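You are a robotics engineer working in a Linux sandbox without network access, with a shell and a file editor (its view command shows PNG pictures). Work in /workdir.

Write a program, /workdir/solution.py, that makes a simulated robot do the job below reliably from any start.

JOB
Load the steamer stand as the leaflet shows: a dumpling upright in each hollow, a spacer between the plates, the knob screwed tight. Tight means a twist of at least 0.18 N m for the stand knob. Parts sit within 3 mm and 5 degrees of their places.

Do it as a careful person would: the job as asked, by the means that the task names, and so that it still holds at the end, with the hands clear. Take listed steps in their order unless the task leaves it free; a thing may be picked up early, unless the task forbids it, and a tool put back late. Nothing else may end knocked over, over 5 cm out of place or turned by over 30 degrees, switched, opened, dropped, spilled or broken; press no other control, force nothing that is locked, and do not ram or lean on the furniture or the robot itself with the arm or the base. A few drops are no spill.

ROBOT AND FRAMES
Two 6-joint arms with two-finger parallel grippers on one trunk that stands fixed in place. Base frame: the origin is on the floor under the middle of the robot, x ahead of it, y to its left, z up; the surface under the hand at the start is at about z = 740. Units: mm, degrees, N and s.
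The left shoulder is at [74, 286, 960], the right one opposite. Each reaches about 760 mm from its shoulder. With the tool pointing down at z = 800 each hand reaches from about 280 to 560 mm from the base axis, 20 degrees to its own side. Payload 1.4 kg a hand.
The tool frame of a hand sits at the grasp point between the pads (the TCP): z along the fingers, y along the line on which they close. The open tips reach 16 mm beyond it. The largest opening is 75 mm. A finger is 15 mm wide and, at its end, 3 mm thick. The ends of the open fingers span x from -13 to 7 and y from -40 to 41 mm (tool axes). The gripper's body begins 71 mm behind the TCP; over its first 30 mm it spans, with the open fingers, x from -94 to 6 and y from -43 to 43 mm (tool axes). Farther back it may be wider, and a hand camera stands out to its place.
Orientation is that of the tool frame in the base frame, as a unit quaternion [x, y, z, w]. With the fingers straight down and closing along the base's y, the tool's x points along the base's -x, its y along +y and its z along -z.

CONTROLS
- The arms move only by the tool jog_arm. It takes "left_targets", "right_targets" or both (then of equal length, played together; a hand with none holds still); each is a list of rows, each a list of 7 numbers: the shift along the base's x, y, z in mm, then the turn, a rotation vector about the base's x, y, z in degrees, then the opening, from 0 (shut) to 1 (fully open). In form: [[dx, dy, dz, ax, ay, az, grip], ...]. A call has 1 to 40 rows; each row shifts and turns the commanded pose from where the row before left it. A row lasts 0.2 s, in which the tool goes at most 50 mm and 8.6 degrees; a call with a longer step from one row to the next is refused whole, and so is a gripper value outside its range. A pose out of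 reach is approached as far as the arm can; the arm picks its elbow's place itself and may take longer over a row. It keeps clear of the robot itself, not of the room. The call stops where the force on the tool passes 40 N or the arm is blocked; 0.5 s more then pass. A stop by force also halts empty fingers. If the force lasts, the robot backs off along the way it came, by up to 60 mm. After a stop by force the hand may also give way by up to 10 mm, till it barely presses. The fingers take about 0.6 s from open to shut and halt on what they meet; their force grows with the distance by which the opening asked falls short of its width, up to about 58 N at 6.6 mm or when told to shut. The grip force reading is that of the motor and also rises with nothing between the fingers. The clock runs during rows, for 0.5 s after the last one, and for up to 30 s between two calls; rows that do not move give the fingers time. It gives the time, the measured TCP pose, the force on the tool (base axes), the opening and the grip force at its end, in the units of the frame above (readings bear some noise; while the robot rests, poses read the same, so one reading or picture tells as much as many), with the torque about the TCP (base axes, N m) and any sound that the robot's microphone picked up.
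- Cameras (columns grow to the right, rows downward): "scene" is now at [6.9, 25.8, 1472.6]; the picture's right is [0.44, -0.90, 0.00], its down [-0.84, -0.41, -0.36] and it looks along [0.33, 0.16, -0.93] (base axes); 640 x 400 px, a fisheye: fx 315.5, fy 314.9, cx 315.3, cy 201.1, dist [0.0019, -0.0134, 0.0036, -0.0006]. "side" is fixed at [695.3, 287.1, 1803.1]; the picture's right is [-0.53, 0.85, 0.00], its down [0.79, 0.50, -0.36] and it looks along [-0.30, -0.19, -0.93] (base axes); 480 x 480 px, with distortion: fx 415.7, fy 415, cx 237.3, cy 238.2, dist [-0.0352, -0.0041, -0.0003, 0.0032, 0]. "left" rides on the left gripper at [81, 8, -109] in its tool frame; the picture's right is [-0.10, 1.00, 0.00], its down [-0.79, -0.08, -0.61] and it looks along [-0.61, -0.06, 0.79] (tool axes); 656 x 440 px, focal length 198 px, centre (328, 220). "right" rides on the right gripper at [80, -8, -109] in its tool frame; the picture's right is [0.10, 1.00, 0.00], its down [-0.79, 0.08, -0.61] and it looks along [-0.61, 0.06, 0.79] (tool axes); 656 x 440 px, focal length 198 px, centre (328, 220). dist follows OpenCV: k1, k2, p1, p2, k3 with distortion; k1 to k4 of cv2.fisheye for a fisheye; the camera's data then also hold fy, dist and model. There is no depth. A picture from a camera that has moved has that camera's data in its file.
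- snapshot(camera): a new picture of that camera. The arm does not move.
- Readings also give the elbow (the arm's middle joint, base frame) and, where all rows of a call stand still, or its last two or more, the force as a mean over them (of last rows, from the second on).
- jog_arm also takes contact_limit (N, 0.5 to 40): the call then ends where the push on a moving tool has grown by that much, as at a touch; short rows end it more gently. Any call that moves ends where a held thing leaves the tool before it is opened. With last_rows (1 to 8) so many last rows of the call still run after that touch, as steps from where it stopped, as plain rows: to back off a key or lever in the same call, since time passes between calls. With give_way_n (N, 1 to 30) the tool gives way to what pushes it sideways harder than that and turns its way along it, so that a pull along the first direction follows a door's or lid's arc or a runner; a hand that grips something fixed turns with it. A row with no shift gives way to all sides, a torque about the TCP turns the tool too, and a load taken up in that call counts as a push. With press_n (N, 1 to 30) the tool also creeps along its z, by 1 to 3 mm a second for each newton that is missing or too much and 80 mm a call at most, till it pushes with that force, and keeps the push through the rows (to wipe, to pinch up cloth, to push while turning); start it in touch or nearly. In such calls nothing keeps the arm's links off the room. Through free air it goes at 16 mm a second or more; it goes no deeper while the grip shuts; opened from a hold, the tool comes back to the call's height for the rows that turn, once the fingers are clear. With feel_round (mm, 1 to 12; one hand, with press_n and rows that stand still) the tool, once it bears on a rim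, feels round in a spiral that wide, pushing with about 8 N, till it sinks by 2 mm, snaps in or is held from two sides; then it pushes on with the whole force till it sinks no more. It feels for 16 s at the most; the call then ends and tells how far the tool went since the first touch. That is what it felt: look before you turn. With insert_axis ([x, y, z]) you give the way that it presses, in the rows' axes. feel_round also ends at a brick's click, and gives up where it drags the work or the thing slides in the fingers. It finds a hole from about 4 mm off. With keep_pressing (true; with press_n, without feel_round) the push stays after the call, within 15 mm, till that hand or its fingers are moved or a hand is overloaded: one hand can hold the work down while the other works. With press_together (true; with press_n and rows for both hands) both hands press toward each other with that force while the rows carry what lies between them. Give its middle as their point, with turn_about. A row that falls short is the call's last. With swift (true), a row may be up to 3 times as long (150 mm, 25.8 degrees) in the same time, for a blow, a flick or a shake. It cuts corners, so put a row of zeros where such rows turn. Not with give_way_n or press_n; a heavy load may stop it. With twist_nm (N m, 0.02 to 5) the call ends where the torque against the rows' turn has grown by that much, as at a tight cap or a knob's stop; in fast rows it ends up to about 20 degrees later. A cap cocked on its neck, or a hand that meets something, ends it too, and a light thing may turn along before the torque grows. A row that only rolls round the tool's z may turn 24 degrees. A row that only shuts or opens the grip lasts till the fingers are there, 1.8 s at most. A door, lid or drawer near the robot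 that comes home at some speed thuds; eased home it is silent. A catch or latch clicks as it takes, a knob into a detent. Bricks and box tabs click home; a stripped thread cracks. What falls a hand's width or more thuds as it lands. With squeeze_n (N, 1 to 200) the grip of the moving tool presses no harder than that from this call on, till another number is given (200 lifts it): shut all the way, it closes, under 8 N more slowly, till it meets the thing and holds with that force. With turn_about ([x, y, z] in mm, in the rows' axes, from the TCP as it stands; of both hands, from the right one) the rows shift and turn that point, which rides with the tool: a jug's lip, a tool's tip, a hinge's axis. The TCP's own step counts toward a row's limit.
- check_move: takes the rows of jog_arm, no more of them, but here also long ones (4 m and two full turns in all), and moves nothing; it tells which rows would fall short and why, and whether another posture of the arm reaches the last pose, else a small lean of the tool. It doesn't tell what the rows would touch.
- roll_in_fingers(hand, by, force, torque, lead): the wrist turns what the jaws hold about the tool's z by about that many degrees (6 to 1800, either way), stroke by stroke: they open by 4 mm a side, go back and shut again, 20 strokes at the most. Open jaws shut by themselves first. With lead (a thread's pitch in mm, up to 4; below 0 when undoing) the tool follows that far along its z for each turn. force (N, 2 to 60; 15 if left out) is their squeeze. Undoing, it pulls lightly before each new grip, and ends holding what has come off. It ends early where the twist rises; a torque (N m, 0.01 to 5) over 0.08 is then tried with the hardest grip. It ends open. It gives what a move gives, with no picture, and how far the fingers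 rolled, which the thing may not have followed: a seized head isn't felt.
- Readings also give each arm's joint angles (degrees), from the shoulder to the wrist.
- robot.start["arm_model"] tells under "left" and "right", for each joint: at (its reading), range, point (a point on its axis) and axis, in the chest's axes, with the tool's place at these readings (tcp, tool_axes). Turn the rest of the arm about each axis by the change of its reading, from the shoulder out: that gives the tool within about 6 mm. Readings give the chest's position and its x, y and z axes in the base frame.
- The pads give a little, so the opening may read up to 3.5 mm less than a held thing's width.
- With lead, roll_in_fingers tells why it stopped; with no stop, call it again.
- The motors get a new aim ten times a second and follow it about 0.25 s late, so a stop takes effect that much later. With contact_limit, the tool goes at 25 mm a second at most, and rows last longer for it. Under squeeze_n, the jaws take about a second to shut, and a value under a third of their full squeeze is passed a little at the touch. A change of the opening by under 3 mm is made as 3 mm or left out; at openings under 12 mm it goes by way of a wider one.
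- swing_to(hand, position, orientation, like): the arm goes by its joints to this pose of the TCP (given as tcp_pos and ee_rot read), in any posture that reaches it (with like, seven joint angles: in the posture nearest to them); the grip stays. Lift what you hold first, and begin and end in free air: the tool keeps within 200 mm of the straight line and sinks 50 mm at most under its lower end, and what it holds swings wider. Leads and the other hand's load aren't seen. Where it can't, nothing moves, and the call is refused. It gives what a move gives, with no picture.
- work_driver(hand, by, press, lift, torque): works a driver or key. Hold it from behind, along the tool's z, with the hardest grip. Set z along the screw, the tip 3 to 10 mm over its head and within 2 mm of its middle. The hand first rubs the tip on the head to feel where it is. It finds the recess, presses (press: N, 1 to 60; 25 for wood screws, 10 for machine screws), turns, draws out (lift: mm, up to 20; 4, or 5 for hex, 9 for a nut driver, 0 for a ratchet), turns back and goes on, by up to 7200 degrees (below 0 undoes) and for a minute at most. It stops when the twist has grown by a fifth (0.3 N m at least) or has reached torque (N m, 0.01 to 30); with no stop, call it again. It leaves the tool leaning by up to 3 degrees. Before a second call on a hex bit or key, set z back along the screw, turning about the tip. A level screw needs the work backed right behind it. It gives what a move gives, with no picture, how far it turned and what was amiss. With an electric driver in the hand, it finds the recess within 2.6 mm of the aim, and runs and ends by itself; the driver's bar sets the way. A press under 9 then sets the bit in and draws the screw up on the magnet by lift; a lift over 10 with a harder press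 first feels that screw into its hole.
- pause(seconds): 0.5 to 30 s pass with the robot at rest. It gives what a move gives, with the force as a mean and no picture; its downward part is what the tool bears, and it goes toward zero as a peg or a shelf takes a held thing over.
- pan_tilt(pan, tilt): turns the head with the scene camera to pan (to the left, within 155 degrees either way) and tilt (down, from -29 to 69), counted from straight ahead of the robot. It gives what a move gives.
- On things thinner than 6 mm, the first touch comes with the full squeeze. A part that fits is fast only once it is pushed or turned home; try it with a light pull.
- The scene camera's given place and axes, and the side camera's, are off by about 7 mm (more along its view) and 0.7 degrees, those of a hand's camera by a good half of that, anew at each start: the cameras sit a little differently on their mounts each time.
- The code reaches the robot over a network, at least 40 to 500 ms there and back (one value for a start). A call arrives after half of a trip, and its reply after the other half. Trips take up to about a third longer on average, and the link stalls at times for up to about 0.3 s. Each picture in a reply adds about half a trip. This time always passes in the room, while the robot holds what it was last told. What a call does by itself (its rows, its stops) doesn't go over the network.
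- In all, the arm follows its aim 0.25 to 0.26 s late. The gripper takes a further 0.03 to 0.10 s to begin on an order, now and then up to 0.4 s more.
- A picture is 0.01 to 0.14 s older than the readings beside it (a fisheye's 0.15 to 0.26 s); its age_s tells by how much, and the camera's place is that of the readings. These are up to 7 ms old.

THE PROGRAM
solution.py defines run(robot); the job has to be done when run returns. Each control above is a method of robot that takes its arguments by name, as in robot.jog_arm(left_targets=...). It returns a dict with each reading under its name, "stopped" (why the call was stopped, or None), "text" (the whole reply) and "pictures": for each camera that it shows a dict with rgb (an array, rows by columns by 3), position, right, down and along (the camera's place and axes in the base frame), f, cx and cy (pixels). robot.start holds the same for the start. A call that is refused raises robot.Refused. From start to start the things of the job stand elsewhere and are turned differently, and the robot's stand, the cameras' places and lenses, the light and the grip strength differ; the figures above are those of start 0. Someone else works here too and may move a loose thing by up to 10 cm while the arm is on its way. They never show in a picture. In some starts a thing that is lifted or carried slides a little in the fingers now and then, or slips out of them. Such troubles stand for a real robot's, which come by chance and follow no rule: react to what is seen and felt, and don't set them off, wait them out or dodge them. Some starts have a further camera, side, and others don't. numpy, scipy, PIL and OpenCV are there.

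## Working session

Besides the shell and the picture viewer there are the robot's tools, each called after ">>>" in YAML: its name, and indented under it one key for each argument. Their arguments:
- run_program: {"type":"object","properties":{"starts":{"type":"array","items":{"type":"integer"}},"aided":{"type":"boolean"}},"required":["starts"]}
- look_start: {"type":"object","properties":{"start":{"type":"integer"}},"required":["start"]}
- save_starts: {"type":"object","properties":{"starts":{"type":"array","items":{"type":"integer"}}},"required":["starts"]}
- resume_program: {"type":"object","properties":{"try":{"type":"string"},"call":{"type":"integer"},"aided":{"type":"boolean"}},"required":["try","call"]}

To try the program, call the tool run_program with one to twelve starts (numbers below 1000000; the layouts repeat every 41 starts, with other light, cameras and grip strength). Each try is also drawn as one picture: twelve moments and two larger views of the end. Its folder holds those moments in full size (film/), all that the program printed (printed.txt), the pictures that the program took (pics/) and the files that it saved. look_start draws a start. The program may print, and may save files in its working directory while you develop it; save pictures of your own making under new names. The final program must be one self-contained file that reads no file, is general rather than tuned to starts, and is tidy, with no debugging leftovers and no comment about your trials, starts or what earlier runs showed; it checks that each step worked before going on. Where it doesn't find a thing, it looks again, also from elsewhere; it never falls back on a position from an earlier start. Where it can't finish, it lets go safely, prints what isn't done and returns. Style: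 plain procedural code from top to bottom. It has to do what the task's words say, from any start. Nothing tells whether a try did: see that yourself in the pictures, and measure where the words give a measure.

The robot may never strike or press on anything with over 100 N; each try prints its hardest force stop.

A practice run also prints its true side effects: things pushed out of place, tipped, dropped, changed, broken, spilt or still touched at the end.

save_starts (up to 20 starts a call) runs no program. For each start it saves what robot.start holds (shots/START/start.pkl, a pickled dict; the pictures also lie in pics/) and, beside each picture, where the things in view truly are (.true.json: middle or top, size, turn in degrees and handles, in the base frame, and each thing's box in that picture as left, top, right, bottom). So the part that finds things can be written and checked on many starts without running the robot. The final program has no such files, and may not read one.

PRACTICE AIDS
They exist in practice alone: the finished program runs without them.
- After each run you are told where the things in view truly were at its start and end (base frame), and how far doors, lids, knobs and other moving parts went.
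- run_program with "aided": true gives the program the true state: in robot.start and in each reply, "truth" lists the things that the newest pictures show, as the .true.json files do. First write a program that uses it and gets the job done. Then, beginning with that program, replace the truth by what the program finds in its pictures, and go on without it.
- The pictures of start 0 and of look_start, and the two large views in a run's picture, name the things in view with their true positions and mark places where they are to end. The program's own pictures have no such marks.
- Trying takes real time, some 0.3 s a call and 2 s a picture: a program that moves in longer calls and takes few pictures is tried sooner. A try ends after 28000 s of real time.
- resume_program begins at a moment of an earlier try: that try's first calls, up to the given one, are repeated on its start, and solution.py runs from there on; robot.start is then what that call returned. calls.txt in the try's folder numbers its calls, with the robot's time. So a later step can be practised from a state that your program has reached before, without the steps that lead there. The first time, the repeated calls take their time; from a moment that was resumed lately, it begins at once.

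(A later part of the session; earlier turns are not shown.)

```bash
cd /workdir && cat src/p5_plan.py src/p2_motion.py
```

```text
# ---------------------------------------------------------------- keeping clear

def hand_points(arm, width):
    """Points on the gripper's surface, about a centimetre apart, in the tool's axes."""
    points = []
    for corners in hand_blocks(arm.side, width):
        sizes = [length(corners[1, 1] - corners[1, 0]), length(corners[1, 3] - corners[1, 0]), length(corners[1, 0] - corners[0, 0])]
        shares = np.stack(np.meshgrid(*(np.linspace(0, 1, int(size / 11) + 2) for size in sizes)), -1).reshape(-1, 3)
        u, v, w = shares[(abs(shares - 0.5) == 0.5).any(1)].T[..., None]
        lower, upper = (c[0] + u * (c[1] - c[0]) + v * (c[3] - c[0]) for c in corners)
        points.append(lower + w * (upper - lower))
    return np.vstack(points)


def gaps_at(points, solids, floor):
    """Distances of points from these solids and the fixtures; the table and the plates count only where floor is set."""
    gaps = np.where(floor, np.minimum(points[..., 2] - TABLE, NEAR), NEAR)
    for distances, bottom, top in W.walls:
        off = abs(points[..., 2] - (bottom + top) / 2) - (top - bottom) / 2
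        near = off < NEAR
        gaps[near] = np.minimum(gaps[near], np.maximum(plan_value(distances, points[near]), off[near]))
    for solid in with_rod(solids):
        half = RADIUS[solid.kind] + NEAR + HEIGHT[solid.kind] * length(solid.axes[:2, 2])
        near = (points[..., 2] < solid.place[2] + HEIGHT[solid.kind] + NEAR) & (floor | (solid.kind != "plate"))
        near[near] = (abs(points[near][:, :2] - solid.place[:2]) < half).all(1)
        gaps[near] = np.minimum(gaps[near], surface_distance(solid, points[near]) - 1)
    return gaps


def clearance(arm, places, axes, width, solids, load=None, close=False):
    """For each pose, the joints' spare angle and the least gap to anything. In close work the fingertips may touch down."""
    q = motor_angles(arm, places, axes)
    spare, gaps = spare_angle(arm, q), np.zeros(len(places))
    good = spare > 0
    if good.any():
        body = hand_points(arm, width)
        if load:
            body = np.vstack([body, on_thing(load, surface_points(load.kind, 8 + int(RADIUS[load.kind] / 2)))])
        points = places[good, None] + body @ axes[good].transpose(0, 2, 1)
        gaps[good] = gaps_at(points, solids, np.broadcast_to(~(close & (body[:, 2] > -2)), points.shape[:2])).min(1)
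        elbow, pitch, wrist = forward(arm, q[good] + arm.errors[0])[2]
        links = np.stack([elbow, (elbow + pitch) / 2, (elbow + 3 * pitch) / 4, pitch, wrist, 1.4 * wrist - 0.4 * pitch], 1)
        room = gaps_at(links[:, 1:] - 25 * UP, solids, np.ones((good.sum(), 5), bool)).min(1)
        gaps[good] = np.minimum(gaps[good], np.where(room < NEAR - 1, room - 20, NEAR))
    return spare, gaps


def obstacles(but=None):
    held = [arm.load.thing for arm in W.arms.values() if arm.load]
    return [thing for thing in W.things if thing is not but and all(thing is not other for other in held)]


# ---------------------------------------------------------------- finding a way

def as_node(arm, place, axes):
    """A pose as bearing and distance from the arm's foot, height, heading counted from that bearing, and tilt."""
    way, heading = bearing(place - arm.foot), bearing(axes[:, 1]) - 90
    tilt = np.degrees(np.arctan2(axes[:, 2] @ toward(heading), -axes[2, 2]))
    return np.array([way, length((place - arm.foot)[:2]), place[2], wrap(heading - way), tilt])


def node_poses(arm, nodes):
    places = arm.foot * [1, 1, 0] + nodes[:, 1:2] * toward(nodes[:, 0]) + nodes[:, 2:3] * UP
    return places, attitude(nodes[:, 0] + nodes[:, 3], nodes[:, 4])


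def find_way(arm, start, goal, margin):
    """A short chain of nodes that keeps a margin (less near its ends), with the gaps along it; or None."""
    scale, solids = np.array([7, 1, 1, 1.8, 2.5]), obstacles()

    def measure(nodes):
        return clearance(arm, *node_poses(arm, nodes), max(arm.opening, arm.width), solids, arm.load)

    ends = np.array([start, goal])
    end_spare, end_gaps = measure(ends)

    def check(nodes):
        spare, gaps = measure(nodes)
        away = length((nodes[:, None] - ends) * scale)
        return (spare > min(2, end_spare.min() - 0.5)) & (gaps > np.minimum(margin, (end_gaps - 3 + 0.2 * away).min(1))), gaps

    low, high = ends.min(0), ends.max(0)
    scattered = W.random.uniform(np.minimum(low - [20, 0, 0, 25, 0], [999, 290, 999, 0, 99]),
                                 np.maximum(high + [20, 0, 0, 25, 0], [-999, 420, 1040, 0, -99]), (110, 5))
    beside = [end + [way, out, up, 0, 0] for end in ends for up in (25, 70, 130) for way, out in [(0, 0), (0, -60), (0, -130), (9, 0), (-9, 0)]]
    nodes = np.vstack([beside, scattered])
    nodes = np.vstack([ends, nodes[check(nodes)[0]]])
    costs, known = length((nodes[:, None] - nodes) * scale) + 25, {}
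    for _ in range(250):
        total, before = dijkstra(costs, indices=0, return_predecessors=True)
        if not np.isfinite(total[1]):
            return None
        chain = [1]
        while chain[0]:
            chain.insert(0, before[chain[0]])
        for a, b in zip(chain, chain[1:]):
            if (a, b) not in known:
                line = np.linspace(nodes[a], nodes[b], int(costs[a, b] / 11))[1:]
                good, gaps = check(line)
                known[a, b] = line, gaps
                if not good.all():
                    costs[a, b] = costs[b, a] = 0
                    break
        else:
            return [np.concatenate(part) for part in zip(*(known[edge] for edge in zip(chain, chain[1:])))]
    return None


def travel(arm, place, axes):
    """Go to a pose round everything, slowly where there is little room."""
    now = tool_pose(arm)
    start, goal = as_node(arm, *now), as_node(arm, place, axes)
    for margin in (26, 26, 16, 9):
        way = find_way(arm, start, goal, margin)
        if way is not None:
            break
    else:
        raise NoWay(f"no way for the {arm.name} arm to {np.round(place)}")
    nodes, gaps = way
    places, level = node_poses(arm, nodes)
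    rolls = turn_of(np.array([now[1], axes]) @ node_poses(arm, np.array([start, goal]))[1].transpose(0, 2, 1))
    share = np.arange(1, len(nodes) + 1)[:, None] / len(nodes)
    pace = np.clip(minimum_filter1d(gaps, 5) / 40, 0.25, 1.0)
    follow(arm, through(arm, places, turn((1 - share) * rolls[0] + share * rolls[1]) @ level), pace)


def parked(arm):
    return abs(arm.q - PARKED).max() < 4


def park(arm):
    if not parked(arm):
        travel(arm, *true_pose(arm, PARKED))


def make_room_for(arm):
    for other in W.arms.values():
        if other is not arm:
            park(other)


def views_of(target):
    """Pictures of a place from one side after another, as steep as the empty hands can take them."""
    tilts, ups, backs = np.array([(tilt, up, back) for tilt in (0, 15, 30, 45) for up in (55, 95) for back in (0, 45, 90)], float).T
    for arm in sorted(W.arms.values(), key=lambda arm: length(target - arm.foot)):
        for heading in bearing(target - arm.foot) + np.array([0, 80, -80]):
            places, axes = target + ups[:, None] * UP - backs[:, None] * toward(heading), attitude(heading, tilts)
            spare, gaps = clearance(arm, places, axes, 50, obstacles())
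            good = np.flatnonzero((spare > 3) & (gaps > 14))
            if len(good) and not arm.load:
                make_room_for(arm)
                jaws(arm, 50)
                with suppress(NoWay):
                    travel(arm, places[good[0]], axes[good[0]])
                    yield look(arm)


# ---------------------------------------------------------------- choosing a hold

# How each part is held: the fingertips' height above its base, its width there, how much wider the
# jaws open, their squeeze in N, the tilts of the tool that may be used (the best first), and the
# cost of each step down that list.
HOLDS = {
    "stand": Record(tips=140, width=8, slack=28, squeeze=30, tilts=(20, 30, 40, 48), reluctance=0.5),
    "plate": Record(tips=15.5, width=24, slack=14, squeeze=40, tilts=(-13, -20, 0, 15, 30, 42), reluctance=0.4),
    "spacer": Record(tips=8, width=22, slack=14, squeeze=20, tilts=(0, -13, 15, 30, 42, 50, 54, 57, 59), reluctance=0.4),
    "knob": Record(tips=14, width=30, slack=14, squeeze=40, tilts=(0, 8, 15, 30, 42, 50, 55, 59), reluctance=0.4),
    "dumpling": Record(tips=7, width=38, slack=12, squeeze=3, tilts=(0, 12, -12, 24, 35, 45), reluctance=0.9)}
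FINGERTIPS = np.array([[-8.0, 0, 16], [7, 0, 16]])
HEADINGS = np.arange(-180, 180, 10.0)
HOVER = 45.0


def ideal_load(kind, tilt):
    """Where an upright part sits in the tool's axes when it is taken at this tilt, with the camera off the table."""
    axes = attitude(0, tilt)
    anchor = np.array([0.5 + 6.5 * np.clip(tilt / 35, -1, 1), 0, 16])
    tips = HOLDS[kind].tips - 2.5 * (kind == "dumpling" and tilt > 30)
    height = max(tips - min((FINGERTIPS - anchor) @ axes[2]), 4.6 - ([100, 0, -108] - anchor) @ axes[2])
    return new_thing(kind, anchor - height * axes[2], axes.T)


def fallen_load(thing, heading, tilt):
    """Where a fallen part sits in the tool's axes when it is taken by its waist."""
    axes = attitude(heading, tilt).T @ thing.axes
    load = new_thing(thing.kind, [0, 0, 11] - WAIST[thing.kind] * axes[:, 2], axes)
    load.tilt = tilt
    return load


def tilt_of(load):
    return np.degrees(np.arctan2(-load.axes[0, 2], -load.axes[2, 2]))


def pose_for(load, base, heading):
    """The tool's pose that has its load on base, for any array of headings; upright, unless the load has a set tilt."""
    level = attitude(0, tilt_of(load) if load.tilt is None else load.tilt)
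    axes = about(2, heading) @ (upright(level @ load.axes[:, 2]) @ level if load.tilt is None else level)
    return base - axes @ load.place, axes


def off_the_deck(place, axes):
    """The pose, raised where the fingertips would touch a plate."""
    lowest = (place + FINGERTIPS @ axes.T)[:, 2].min()
    decks = [thing.place[2] + DECK for thing in obstacles() if thing.kind == "plate" and length((thing.place - place)[:2]) < 95]
    return place + max([deck + 2.5 - lowest for deck in decks] + [0]) * UP, axes


def heading_costs(arm, load, base, rise, slack, solids, headings=HEADINGS):
    """How awkward each heading is for going straight down onto base from so high; inf where it won't do."""
    places, axes = pose_for(load, base, headings)
    spare, gaps = np.full(len(headings), np.inf), np.full(len(headings), np.inf)
    for up in (rise, 0):
        spare = np.minimum(spare, spare_angle(arm, motor_angles(arm, places + up * UP, axes)))
    for up in np.linspace(0, rise, int(rise / 30) + 2):
        good = (spare > 1.5) & (gaps > 3)
        if good.any():
            found = clearance(arm, places[good] + up * UP, axes[good], HOLDS[load.kind].width + slack, solids, close=True)[1]
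            gaps[good] = np.minimum(gaps[good], found)
    costs = 25 / np.clip(spare, 1, 25) + 40 / np.clip(gaps, 1, 14) + abs(wrap(headings - bearing(base - arm.foot))) / 90
    return np.where((spare > 1.5) & (gaps > 3), costs, np.inf)


# ---------------------------------------------------------------- moving

JAW_SPAN = 75.0
WEIGHT = {"stand": 0.33, "plate": 0.22, "spacer": 0.06, "knob": 0.02, "dumpling": 0.03}
PARKED = np.array([-60.0, -15, 100, 65, 90, 0])


def new_arm(name, start):
    side = 1 if name == "left" else -1
    model = start["arm_model"][name]
    low, high = np.array(model["range"], float)[JOINTS].T
    arm = Record(name=name, side=side, low=low, high=high, errors=ERRORS[:, 0].copy(),
                 foot=np.array([60.0, 300.0 * side, 960.0]), drift=np.zeros(3), way=np.zeros(6),
                 q=None, opening=JAW_SPAN, shut=False, squeeze=200, load=None, bears=0.0, view=None,
                 trailing=TRAILING[:, 0].T.copy(), trailing_doubt=TRAILING[:, 1].T[:, :, None] ** 2 * np.eye(5))
    read_arm(arm, start)
    arm.aim = arm.q.copy()
    picture = start["pictures"][name]
    place, axes, _ = forward(arm, arm.q)
    arm.lens = axes.T @ (np.array(picture["position"]) - place)
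    arm.lens_axes = axes.T @ camera_axes(picture)
    return arm


def read_arm(arm, reply):
    axes = Rotation.from_quat(reply[arm.name + "_ee_rot"]).as_matrix()
    q = inverse(arm, np.array(reply[arm.name + "_tcp_pos"]), axes)
    if arm.q is not None:
        arm.way = np.clip(arm.way + (q - arm.q) / 0.15 * (abs(q - arm.q) > 0.12), -1, 1)
    arm.q = q
    arm.width, arm.pinch = reply[arm.name + "_width"], reply[arm.name + "_finger_force"]
    arm.force = np.array(reply[arm.name + "_contact_force"])
    arm.torque = np.array(reply[arm.name + "_torque"])


def tool_pose(arm):
    return true_pose(arm, arm.q, arm.way)


def send(arm, aims, **options):
    """Play a list of commanded joint angles as rows of jog_arm. Returns the last reply."""
    for first in range(0, len(aims), 40):
        chain = np.vstack([arm.aim, aims[first:first + 40]])
        places, axes, _ = forward(arm, chain)
        turns = turn_of(axes[1:] @ axes[:-1].transpose(0, 2, 1))
        rows = np.c_[np.diff(places, axis=0), turns, np.full(len(turns), arm.opening / JAW_SPAN)]
        try:
            reply = W.robot.jog_arm(**{arm.name + "_targets": rows.tolist()}, **options)
        except W.robot.Refused as refusal:
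            raise Trouble(f"a move of the {arm.name} arm was refused: {refusal}")
        arm.aim = chain[-1]
        for each in W.arms.values():
            read_arm(each, reply)
        if reply["stopped"] or "out of reach" in reply["text"]:
            arm.aim = arm.q.copy()
            if not reply["stopped"]:  # rows count from the commanded pose, so that has to be known again
                with suppress(W.robot.Refused):
                    W.robot.swing_to(hand=arm.name, position=reply[arm.name + "_tcp_pos"],
                                     orientation=reply[arm.name + "_ee_rot"], like=np.insert(arm.q, 2, 0).tolist())
            raise Trouble(f"the {arm.name} arm stopped short: {reply['stopped'] or 'out of reach'}")
    return reply


def trailing_terms(arm, q, way):
    own, borne = gravity_torques(arm, q)
    return np.stack([way + 0 * own, way * abs(own + borne), 1 + 0 * own, own, borne], -1)


def trailing(arm, q, way):
    """How far the command has to lead the joints while they move this way (-1 to 1)."""
    return (trailing_terms(arm, q, way) * arm.trailing).sum(-1)


def learn_trailing(arm, way):
    """Refine the model of the joints that have just moved (way is 0 for the others)."""
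    terms = trailing_terms(arm, arm.q, way)
    for n in np.flatnonzero(way):
        gain = arm.trailing_doubt[n] @ terms[n]
        spread = gain @ terms[n] + 0.04
        surprise = arm.aim[n] - arm.q[n] - terms[n] @ arm.trailing[n]
        arm.trailing[n] += gain / spread * np.clip(surprise, -2 * spread ** 0.5, 2 * spread ** 0.5)
        arm.trailing_doubt[n] -= np.outer(gain, gain) / spread
        arm.trailing_doubt[n, 2, 2] += 0.0005


def follow(arm, path, pace=1.0, free=True):
    """Go along a dense path of motor angles, leading each joint by its friction."""
    path = np.vstack([arm.q, path])
    places, axes, _ = forward(arm, path)
    effort = np.maximum.reduce([length(np.diff(places, axis=0)) / 36,
                                length(turn_of(axes[1:] @ axes[:-1].transpose(0, 2, 1))) / 5.5,
                                abs(np.diff(path, axis=0)).max(1) / 9])
    progress = np.r_[0, np.cumsum(effort / pace + 1e-6)]
    count = int(np.ceil(1.2 * progress[-1])) + 1
    eased = progress[-1] * np.interp(np.arange(1, count + 1) / count, [0, 0.1, 0.8, 1], [0, 0.06, 0.88, 1])
    goals = np.stack([np.interp(eased, progress, joint) for joint in path.T], 1)
    steps = np.diff(np.vstack([arm.q, goals]), axis=0)
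    middle = trailing(arm, arm.q, 0)
    way = np.clip((arm.aim - arm.q - middle) / (trailing(arm, arm.q, 1) - middle), -1, 1)
    ways = []
    for step in steps:
        way = np.clip(way + step / 0.08, -1, 1)
        ways.append(way)
    aims = np.clip(goals + trailing(arm, goals, np.array(ways)), arm.low + 0.3, arm.high - 0.3)
    reply = send(arm, within_row_limits(arm, np.vstack([aims, aims[-1]])))
    if free:
        learn_trailing(arm, way * (way * steps[-3:].sum(0) > 0.7) * (abs(way) == 1))
    return reply


def within_row_limits(arm, aims):
    """Split the steps that are too long for one row."""
    chain = np.vstack([arm.aim, aims])
    places, axes, _ = forward(arm, chain)
    parts = np.maximum(length(np.diff(places, axis=0)) / 46, length(turn_of(axes[1:] @ axes[:-1].transpose(0, 2, 1))) / 8)
    return np.vstack([np.linspace(a, b, int(n) + 2)[1:] for a, b, n in zip(chain, chain[1:], parts)])


def straight_line(start, goal, count):
    """Poses from one (place, axes) to another, the first left out."""
    share = np.arange(1, count + 1)[:, None] / count
    return start[0] + share * (goal[0] - start[0]), turn(share * turn_of(goal[1] @ start[1].T)) @ start[1]


def through(arm, places, axes):
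    """Motor angles along a row of poses, with the gears' play on the side that each joint moves to."""
    plain = motor_angles(arm, places, axes)
    if spare_angle(arm, plain[-1]) < 0 or spare_angle(arm, plain).min() < min(spare_angle(arm, arm.q) - 1, 0):
        raise NoWay(f"the {arm.name} arm cannot reach {np.round(places[-1])}")
    way, last, path = arm.way, motor_angles(arm, *tool_pose(arm)), []
    for q in plain:
        way = np.clip(way + (q - last) / 0.15, -1, 1)
        path.append(q - arm.errors[3] * way)
        last = q


def glide(arm, place, axes=None, pace=0.4, free=True):
    """Move the tool in a straight line."""
    now = tool_pose(arm)
    goal = (place, now[1] if axes is None else axes)
    count = int(max(length(place - now[0]) / 3, length(turn_of(goal[1] @ now[1].T)))) + 1
    return follow(arm, through(arm, *straight_line(now, goal, count)), pace, free)


def come_down(arm, place, axes, within, point):
    """Lower a point of the tool to where a pose puts it, within so many mm sideways and in height.

    The joints stick and slip. So the tool also pitches a little on its way, which keeps them all
    moving, and a miss is mended by a fresh approach rather than by a nudge.
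    """
    outward, target = toward(bearing(place - arm.foot)), place + axes @ point
    pitched = turn(np.outer([3, -3, 1.5, -1.5, 0], np.cross(UP, outward))) @ axes
    starts = motor_angles(arm, target + 14 * UP - pitched @ point, pitched)
    run_up = abs(starts - motor_angles(arm, place, axes))[:, 1:4].min(1) + 100 * np.minimum(spare_angle(arm, starts) - 1.5, 0)
    start, lead = pitched[np.argmax(run_up)], 0.8 * UP + 0.5 * outward
    for attempt in range(5):
        glide(arm, target + lead + 14 * UP - start @ point, start)
        glide(arm, place + lead, axes, 0.2)
        now, now_axes = tool_pose(arm)
        miss = target - now - now_axes @ point
        note("down", miss, arm.force)
        if length(miss[:2]) < within[0] + 0.15 * attempt and abs(miss[2]) < within[1] + 0.15 * attempt:
            return
        lead += np.clip(0.6 * miss, -2, 2)
    raise Trouble(f"the {arm.name} hand keeps missing its aim")


def touch_down(arm, place, axes):
    """Lower a held part till it rests on what is under it."""
    for depth in (1, 3, 5):
        glide(arm, place - depth * UP, axes, 0.1, False)
        note("touch", miss_of(arm, place, axes), arm.force)
        if tool_pose(arm)[0][2] < place[2] + 1.2:
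            return
    if tool_pose(arm)[0][2] > place[2] + 3.5:
        raise Trouble(f"the {arm.load.kind} does not go all the way down")


def jaws(arm, opening, squeeze=None):
    """Bring the jaws to a width, pressing no harder than a squeeze in N.

    On dough they are then told to stay about where they are: told to shut, they would follow it as it gives way.
    """
    options = {} if squeeze in (None, arm.squeeze) else {"squeeze_n": squeeze}
    send(arm, [np.clip(arm.q + trailing(arm, arm.q, 0), arm.low + 0.3, arm.high - 0.3)])
    arm.opening, arm.shut, arm.squeeze = opening, squeeze is not None, options.get("squeeze_n", arm.squeeze)
    soft = arm.shut and squeeze < 7
    for rows in (5 if arm.shut and not soft else 1, 1, 1, 1):
        before = arm.width
        with suppress(Trouble):  # dough that gives way counts as having left the fingers
            send(arm, [arm.aim] * rows, **options)
        if abs(arm.width - opening) < 1.5 or abs(arm.width - before) < 0.4 or (soft and arm.width < 33 and arm.pinch > 1.5):
            break
        options = {}
    if soft and arm.width > 22:
        arm.opening = np.clip(29.4, arm.width - 1.6, arm.width - 0.4)
        send(arm, [arm.aim])
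```

```bash
cd /workdir && sed -n 112,202p src/p4_things.py; cat m3.py fd2.py; cat src/dev.py; cat ex8.py
```

```text
    leaf = ramp(red / green, 0.98, 0.74) * ramp(blue / green, 0.85, 0.7)
    pale = ramp(green / red, 0.66, 0.88) * (1 - leaf)
    brass = ramp(blue / green, 0.72, 0.4) * ramp(red / green, 1.0, 1.15)
    view.grades = {"leaf": leaf, "spacer": brass, "knob": np.maximum(dark, pale * ramp(green, 110, 80)),
                   "plate": pale, "stand": pale, "dumpling": pale * (1 - dark),
                   "table": 1 - np.maximum.reduce([pale, brass, dark, leaf])}


def paint(mask, view, points, border):
    hull = cv2.convexHull(np.clip(np.round(project(view, points)), -5000, 5000).astype(np.int32))
    cv2.fillConvexPoly(mask, hull, 0)
    cv2.polylines(mask, [hull], True, 0, 2 * border + 1)


def in_sight(view, others):
    """1 where a pixel shows neither the gripper nor one of these things."""
    mask = np.ones(view.rgb.shape[:2], np.float32)
    if view.camera in HANDS:
        place, axes = view.tool
        for block in hand_blocks(W.arms[view.camera].side, view.width)[:7]:
            paint(mask, view, place + block.reshape(-1, 3) @ axes.T, 2)
    for other in with_rod(others):
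        points = on_thing(other, CLOUDS[other.kind][::3])
        if ((points - view.place) @ view.axes[:, 2]).min() > 15:
            paint(mask, view, points, 1)
    return mask


def outline(view, thing, count=80):
    """Points of a thing that make its silhouette, and the outward normals there in the picture."""
    cloud = on_thing(thing, CLOUDS[thing.kind])
    pixels = project(view, cloud)
    loop = cv2.convexHull(pixels.astype(np.float32), returnPoints=False).ravel()
    steps = pixels[np.roll(loop, -1)] - pixels[loop]
    run = np.r_[0, np.cumsum(length(steps))]
    at = np.interp((np.arange(count) + 0.5) / count * run[-1], run, np.arange(len(run)))
    edge = np.minimum(at.astype(int), len(loop) - 1)
    points = cloud[loop][edge] + (at - edge)[:, None] * (cloud[np.roll(loop, -1)] - cloud[loop])[edge]
    real = surface_distance(thing, points) < 0.5
    return points[real], (unit(steps)[edge] @ np.array([[0, -1], [1, 0]]))[real]


def moved(thing, change, pivot):
    """A thing shifted (first three numbers) and turned about a pivot (last three)."""
    rotation = turn(change[3:])
    return new_thing(thing.kind, pivot + change[:3] + rotation @ (thing.place - pivot), rotation @ thing.axes)


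def pixel_slopes(view, points, freedom, pivot):
    """How the pixels of points move with each freedom, a row of shift and turn."""
    motion = freedom[:, None, :3] + np.cross(np.radians(freedom[:, None, 3:]), points - pivot)
    return np.moveaxis(project(view, points + 0.01 * motion) - project(view, points), 0, -1) * 100


def fit_outline(view, thing, freedom, others=(), pivot=None):
    """Move a thing till its silhouette fits. Returns it, the share of the outline in sight, and the share of that which fits."""
    pivot = thing.place if pivot is None else pivot
    mask, grade = in_sight(view, list(others)), view.grades[thing.kind].astype(np.float32)
    scale = view.focal[0] / length(thing.place - view.place)
    amounts = np.zeros(len(freedom))
    for reach in (12, 6, 3, 1.5, 1.5):
        points, normals = outline(view, moved(thing, amounts @ freedom, pivot))
        span = int(2 * min(reach, 0.7 * RADIUS[thing.kind]) * scale) + 7
        along = np.arange(-span, span + 1) / 2
        lines = project(view, points)[:, None] + along[:, None] * normals[:, None]
        values, clear = sample(grade, lines, 0), sample(mask, lines, 0) > 0.9
        sums = np.pad(np.cumsum(values, 1), ((0, 0), (1, 0))) / 5
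        inside, outside = sums[:, 5:-5] - sums[:, :-10], sums[:, 10:] - sums[:, 5:-5]
        usable = np.lib.stride_tricks.sliding_window_view(clear, 10, axis=1).all(-1)
        where = along[4:-5] + 0.25
        best = np.argmax((inside - outside) * usable - 0.15 * abs(where) / along[-1], 1)[:, None]
        contrast = np.take_along_axis((inside - outside) * usable, best, 1)[:, 0]
        miss = where[best[:, 0]] + 2.5 * (np.take_along_axis(inside + outside, best, 1)[:, 0] - 1).clip(-0.3, 0.3)
        slope = np.einsum("nk,nkf->nf", normals, pixel_slopes(view, points, freedom, pivot))
        start, left = amounts, miss
        for tolerance in (reach * scale, 0.5 * reach * scale, 0.3 * reach * scale + 0.3):
            weight = ramp(contrast, 0.3, 0.55) / (1 + (left / tolerance) ** 2)
            amounts = np.linalg.solve(slope.T * weight @ slope + np.eye(len(freedom)), slope.T * weight @ (miss + slope @ start))
            left = miss - slope @ (amounts - start)
    seen = usable[:, len(where) // 2]
    fits = seen & (contrast > 0.35) & (abs(left) < 0.8 + 0.9 * scale)
    found = moved(thing, amounts @ freedom, pivot)
    found.misfit = (np.where(fits, abs(left) / (0.8 + 0.9 * scale), 1) @ seen + 1) / (seen.sum() + 1)
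    return found, seen.mean(), fits.sum() / max(seen.sum(), 1)


def fit_holes(view, plate, freedom, others=(), search=6.0, yaws=np.arange(-45, 45, 1.0)):
    """Move a plate till its steam holes fit. Returns it and the number of holes that do."""
    grey = cv2.GaussianBlur(np.log(view.rgb.mean(2) + 8), (0, 0), 0.5)
    size = 2 * int(2.6 * view.focal[0] / length(plate.place - view.place)) + 3
    spots = cv2.morphologyEx(grey, cv2.MORPH_BLACKHAT, np.ones((size, size))) * in_sight(view, list(others))
from fd2 import *
t0=time.time(); dumpling_patterns(); print('patterns %.1fs'%(time.time()-t0)); rng=np.random.default_rng(0)
R=[]; SC=[]
for run,V,t in cases():
    if t['centre'][2]<700: continue
    c=np.array(t['centre']); me=min([o for o in W.things if o.kind=='dumpling'],key=lambda o:length(o.place+20*UP-c)); W.things.remove(me)
    w=waist_of(resting('dumpling',c+rng.uniform(-3,3,3)))+4*UP; S=[]; out=[]
    for v in V:
        S.append(sight_dumpling(v,w,15)); d,s,lead=dumpling_from(S,w); e=on_thing(d,20*UP)-c
        out.append('%3d %4d %.2f %.2f'%(lean_of(d),bearing(d.axes[:,2]),s,lead)); R.append((len(S),lean_of(d)-t['tilt'],*e,s,lead))
    pl=[p for p in W.things if lies_on(p,'dumpling',c)]; sc=[]
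    for v in V*len(pl):
        off.note=lambda *a:sc.append(a[0][5:]); f=scan_for_dumpling(v,pl[0],[o for o in W.things if o.kind=='dumpling']); sc[-1]+='' if f is None else '(%.0f)'%length((f.place-c)[:2])
        off.note=lambda *a:sc.append('n'+a[0][5:]); f=scan_for_dumpling(v,pl[0],[o for o in W.things if o.kind=='dumpling']+[d])
    if abs(lean_of(d)-t['tilt'])>13 or length(e)>5 or s<.6 or pl: print(run[4:],t['tilt'],' | '.join(out),e.round(0),' '.join(sc))
R=np.array(R)
for n in (1,2,3,4): r=R[R[:,0]==n]; print(n,len(r),'bad',(abs(r[:,1])>20).sum(),'median abs',np.median(abs(r[:,1:5]),0),'mean',r[abs(r[:,1])<20,1:5].mean(0),'score',np.percentile(r[:,5],[0,10,50]),'lead',np.percentile(r[:,6],[0,10,50]))
print('%.0fs'%(time.time()-t0))
from g5 import *
import pickle,re
off.note=note=lambda *a:None
def cases(runs='034'):
  for run in sorted(glob.glob('runs/%s_*'%runs)):
    vw.rundir=lambda r,run=run:'/workdir/'+run; G={}
    for v in vw.views(run,lambda t:t=='fallen'): G.setdefault(tuple(v.truth['centre']),[]).append(v)
    for c,V in G.items():
        state_before(run,V[0].call)
        for v in V: classify(v)
        yield run[10:],V,V[0].truth
if __name__=='__main__':
    ims=[]
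    for run,V,t in cases():
        if t['tilt']<20: continue
        for v in (V+V[-1:]*4)[:4]:
            ims.append(vw.crop(v,project(v,np.array(t['centre'])),36,2,label='%s t%d %d'%(run[4:],t['tilt'],v.call)))
    print(len(ims)//4); vw.sheet(ims[:84],12); vw.sheet(ims[84:],12,'v/b.png')


# ---- development only
import pickle as _pk, time as _tm, traceback as _tb
np.set_printoptions(precision=2, suppress=True, linewidth=170)
CALLS = []; VIEWS = []
class Proxy:
    def __init__(s, robot):
        s.r = robot; s.start = robot.start; s.Refused = robot.Refused; s.truth = []; s.n = 0; s.base = 0; s.shots = 0; s.time = 0; s.last = robot.start
        CALLS.append(('start', {}, robot.start))
    def __getattr__(s, name):
        def call(**kw):
            s.n += 1
            try: r = getattr(s.r, name)(**kw)
            except s.Refused as e:
                CALLS.append((name, {**kw, 'why': str(e)}, 'refused')); print('   [%d] refused %s' % (s.n, e)); raise
            s.time = r.get('time', s.time); s.last = r
            if name == 'snapshot': s.truth = r.get('truth') or []
            for p in (r.get('pictures') or {}).values(): p['shot'] = s.shots; s.shots += 1
            rr = dict(r)
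            if rr.get('pictures'):
                rr['pictures'] = {c: {**p, 'rgb': None} for c, p in rr['pictures'].items()}
            CALLS.append((name, kw, rr))
            extra = [l for l in r['text'].split('\n') if not l.startswith(('left_', 'right_', 'chest', 'head', 'time', 'taken', 'left joints', 'right joints'))]
            if extra: print('   [%d] %s' % (s.n, ' / '.join(extra)[:400]))
            return r
        return call
def tag(view, name):
    VIEWS.append(dict(tag=name, call=W.robot.n, camera=view.camera, place=view.place, axes=view.axes, focal=view.focal, centre=view.centre,
        lens={k: v for k, v in view.lens.items() if k != 'rgb'}, shot=view.lens['shot'],
        tool=view_tool_pose(W.arms[view.camera], view) if view.camera in HANDS else None, width=getattr(view, 'width', None)))
    return view
LOG = []; _print = print
def say(*a):
    LOG.append(' '.join(['[%d %.0fs]' % (W.robot.n + W.robot.base, W.robot.time)] + [str(x) for x in a]))
def print(*a):
    say('PRINT', *a); _print(LOG[-1].replace('PRINT ','')[:120]) if not a[0].startswith('   [') else 0
NAMES = {'stand': 'steamer stand', 'plate': 'steamer plate', 'spacer': 'brass spacer', 'knob': 'stand knob', 'dumpling': 'rice dumpling'}
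def vs_truth(thing):
    """true base minus believed base, true tilt and yaw"""
    T = [t for t in W.robot.truth if t['name'] == NAMES[thing.kind]]
    if not T: return 'T none'
    D = [np.array(t['centre']) - (20 if thing.kind == 'dumpling' else HEIGHT[thing.kind] / 2) * thing.axes[:, 2] - thing.place for t in T]
    n = np.argmin(length(np.array(D)))
    return 'T %s tilt %s' % (np.round(D[n], 1), T[n].get('tilt'))
def truth(name):
    return [np.array(t['centre']) for t in W.robot.start.get('truth', []) if t['name'] == name]
def dev_run(robot, body):
    t = _tm.time(); c = _tm.process_time()
    try: body(Proxy(robot))
    except Exception: LOG.append(_tb.format_exc()); _print(_tb.format_exc()[-500:])
    finally:
        if type(robot).__name__ != 'Replay':
            _pk.dump(CALLS, open('calls.pkl', 'wb')); _pk.dump(VIEWS, open('views.pkl', 'wb'))
            open('log.txt', 'w').write('\n'.join(LOG) + '\n')
        _print('real %.0f cpu %.0f' % (_tm.time() - t, _tm.process_time() - c))
_look = look
def look(arm):
    import inspect
    return tag(_look(arm), inspect.stack()[1].function)
note = say
def miss_of(arm, place, axes):
    p, a = tool_pose(arm); return np.r_[p - place, turn_of(a @ axes.T)]
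class _P(_pk.Pickler):
    def persistent_id(s, o): return 'R' if o is Record else None
    def reducer_override(s, o):
        if isinstance(o, Record): return (Record, (), vars(o))
        return NotImplemented
class _U(_pk.Unpickler):
    def persistent_load(s, i): return Record
def checkpoint():
    if type(W.robot.r).__name__ == 'Replay': return
    d = {k: v for k, v in vars(W).items() if k != 'robot'}; d['map_looks'] = d['map_looks'].astype(np.uint8)
    keep = {n: a.view for n, a in W.arms.items()}
    for a in W.arms.values(): a.view = a.view and Record(camera=a.name, rgb=np.zeros((440, 656, 3), np.uint8)[..., :0], lens={}, focal=a.view.focal, centre=a.view.centre)
    with open('state_%02d_%d.pkl' % (len(stack()), W.robot.n + W.robot.base), 'wb') as f: _P(f, 4).dump(d)
    for n, a in W.arms.items(): a.view = keep[n]
    say('== stack', len(stack()))
def load_state(robot, path):
    vars(W).update(_U(open(path, 'rb')).load()); W.robot = robot; W.map_looks = W.map_looks.astype(np.float32)
    if robot is not None: robot.base = int(path.split('_')[-1][:-4])
    if not hasattr(W,'mirages'):
        W.mirages=[]
        for t in W.things: t.sure=True; t.tilt=None
        for a in W.arms.values(): a.pinch=0; a.shut=False
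    for n,a in W.arms.items():
        if not hasattr(a,'bears'):
            a.bears=0.0; W.sightings[n]=[(q,w,gravity_torques(a,q)[0],p,x) for q,w,p,x in W.sightings[n]]
_head_view = head_view
def head_view(*a): return tag(_head_view(*a), 'head')
_wake = wake
def wake(robot): _wake(robot)
_run = run
def drop(site):
    arm=fetch('dumpling',ways_to_put('dumpling',site*[1,1,0]+(TABLE+150)*UP,HOVER))
    t0=tilt_of(arm.load); done=False
    for up in (30,50,70,95):
        opts=[(h,dt) for h in HEADINGS for dt in (-85,85,-72,72) if -50<t0+dt<88]
        P=np.tile(site+up*UP,(len(opts),1)); A=attitude(np.array([o[0] for o in opts]),np.array([t0+o[1] for o in opts]))
        sp,g=clearance(arm,P,A,50,obstacles(),arm.load); good=np.flatnonzero((sp>4)&(g>7))
        for n in RNG.permutation(good)[:3]:
            with suppress(NoWay):
                travel(arm,P[n],A[n]); done=True; break
        if done: break
    if not done: say('no pose to drop',site); set_aside(arm); return
    th=arm.load.thing; held=in_room(arm.load,tool_pose(arm)); say('RELEASE',up,opts[n],'lean %.0f bearing %.0f'%(lean_of(held),bearing(held.axes[:,2])),waist_of(held))
    jaws(arm,50); arm.load,arm.bears=None,0.; W.things.remove(th); W.robot.pause(seconds=2); lift_clear(arm,30)
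    tag(_look(arm),'dropped'); T=list(W.robot.truth)
    def new(T): return [t for t in T if t['name']=='rice dumpling' and all(length((np.array(t['centre'])-o.place)[:2])>16 for o in obstacles() if o.kind=='dumpling')]
    if not new(T):
        for v in islice(views_of(site),1): T=list(W.robot.truth)
    if not new(T): say('DROP lost'); return
    t=min(new(T),key=lambda t:length((np.array(t['centre'])-site)[:2])); c=np.array(t['centre']); say('DROP',site,t['centre'],t['tilt'])
    d=new_thing('dumpling',c-20*UP); d.dropped=True; W.things.append(d); checkpoint()
    for v in islice(views_of(c),4): VIEWS[-1]['tag']='fallen'; VIEWS[-1]['truth']=t
_loose=loose
def loose(kind): return [t for t in _loose(kind) if not hasattr(t,'dropped')]
def body(robot):
    global RNG
    wake(robot); calibrate(); survey(); RNG=rng=np.random.default_rng(int(abs(W.stand.place[0])*100))
    while next_kind()!='dumpling':
        try: next_step()()
        except Trouble as e: say('T',e); clear_hands(); search()
    checkpoint()
    top=stack('plate')[0]; P=sorted(loose('plate'),key=lambda p:length(p.place-W.arms['left'].foot)); w=rng.uniform(0,360)
    sites=[top.place+55*toward(w)+12*UP,top.place+48*toward(w+180)+12*UP,P[0].place+45*toward(w+20)+12*UP,P[0].place+50*toward(w+200)+12*UP,P[1].place+50*toward(w+70)+12*UP,'tray','table','tray','table','tray']
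    for s in sites:
        try:
            if isinstance(s,str):
                pl,c=free_places(new_thing('dumpling',[0,0,0])); pl=pl[(pl[:,2]>TABLE)==(s=='tray')]
                s=pl[np.argmin(length(pl-[360,-60,TABLE])+rng.uniform(0,120,len(pl)))]
            drop(s)
        except Trouble as e:
            say('T',e)
            with suppress(Trouble): clear_hands(); empty_hands()
    make_room_for(None); head_view(); checkpoint(); robot.pan_tilt(pan=150,tilt=-25); robot.snapshot(camera='scene')
```

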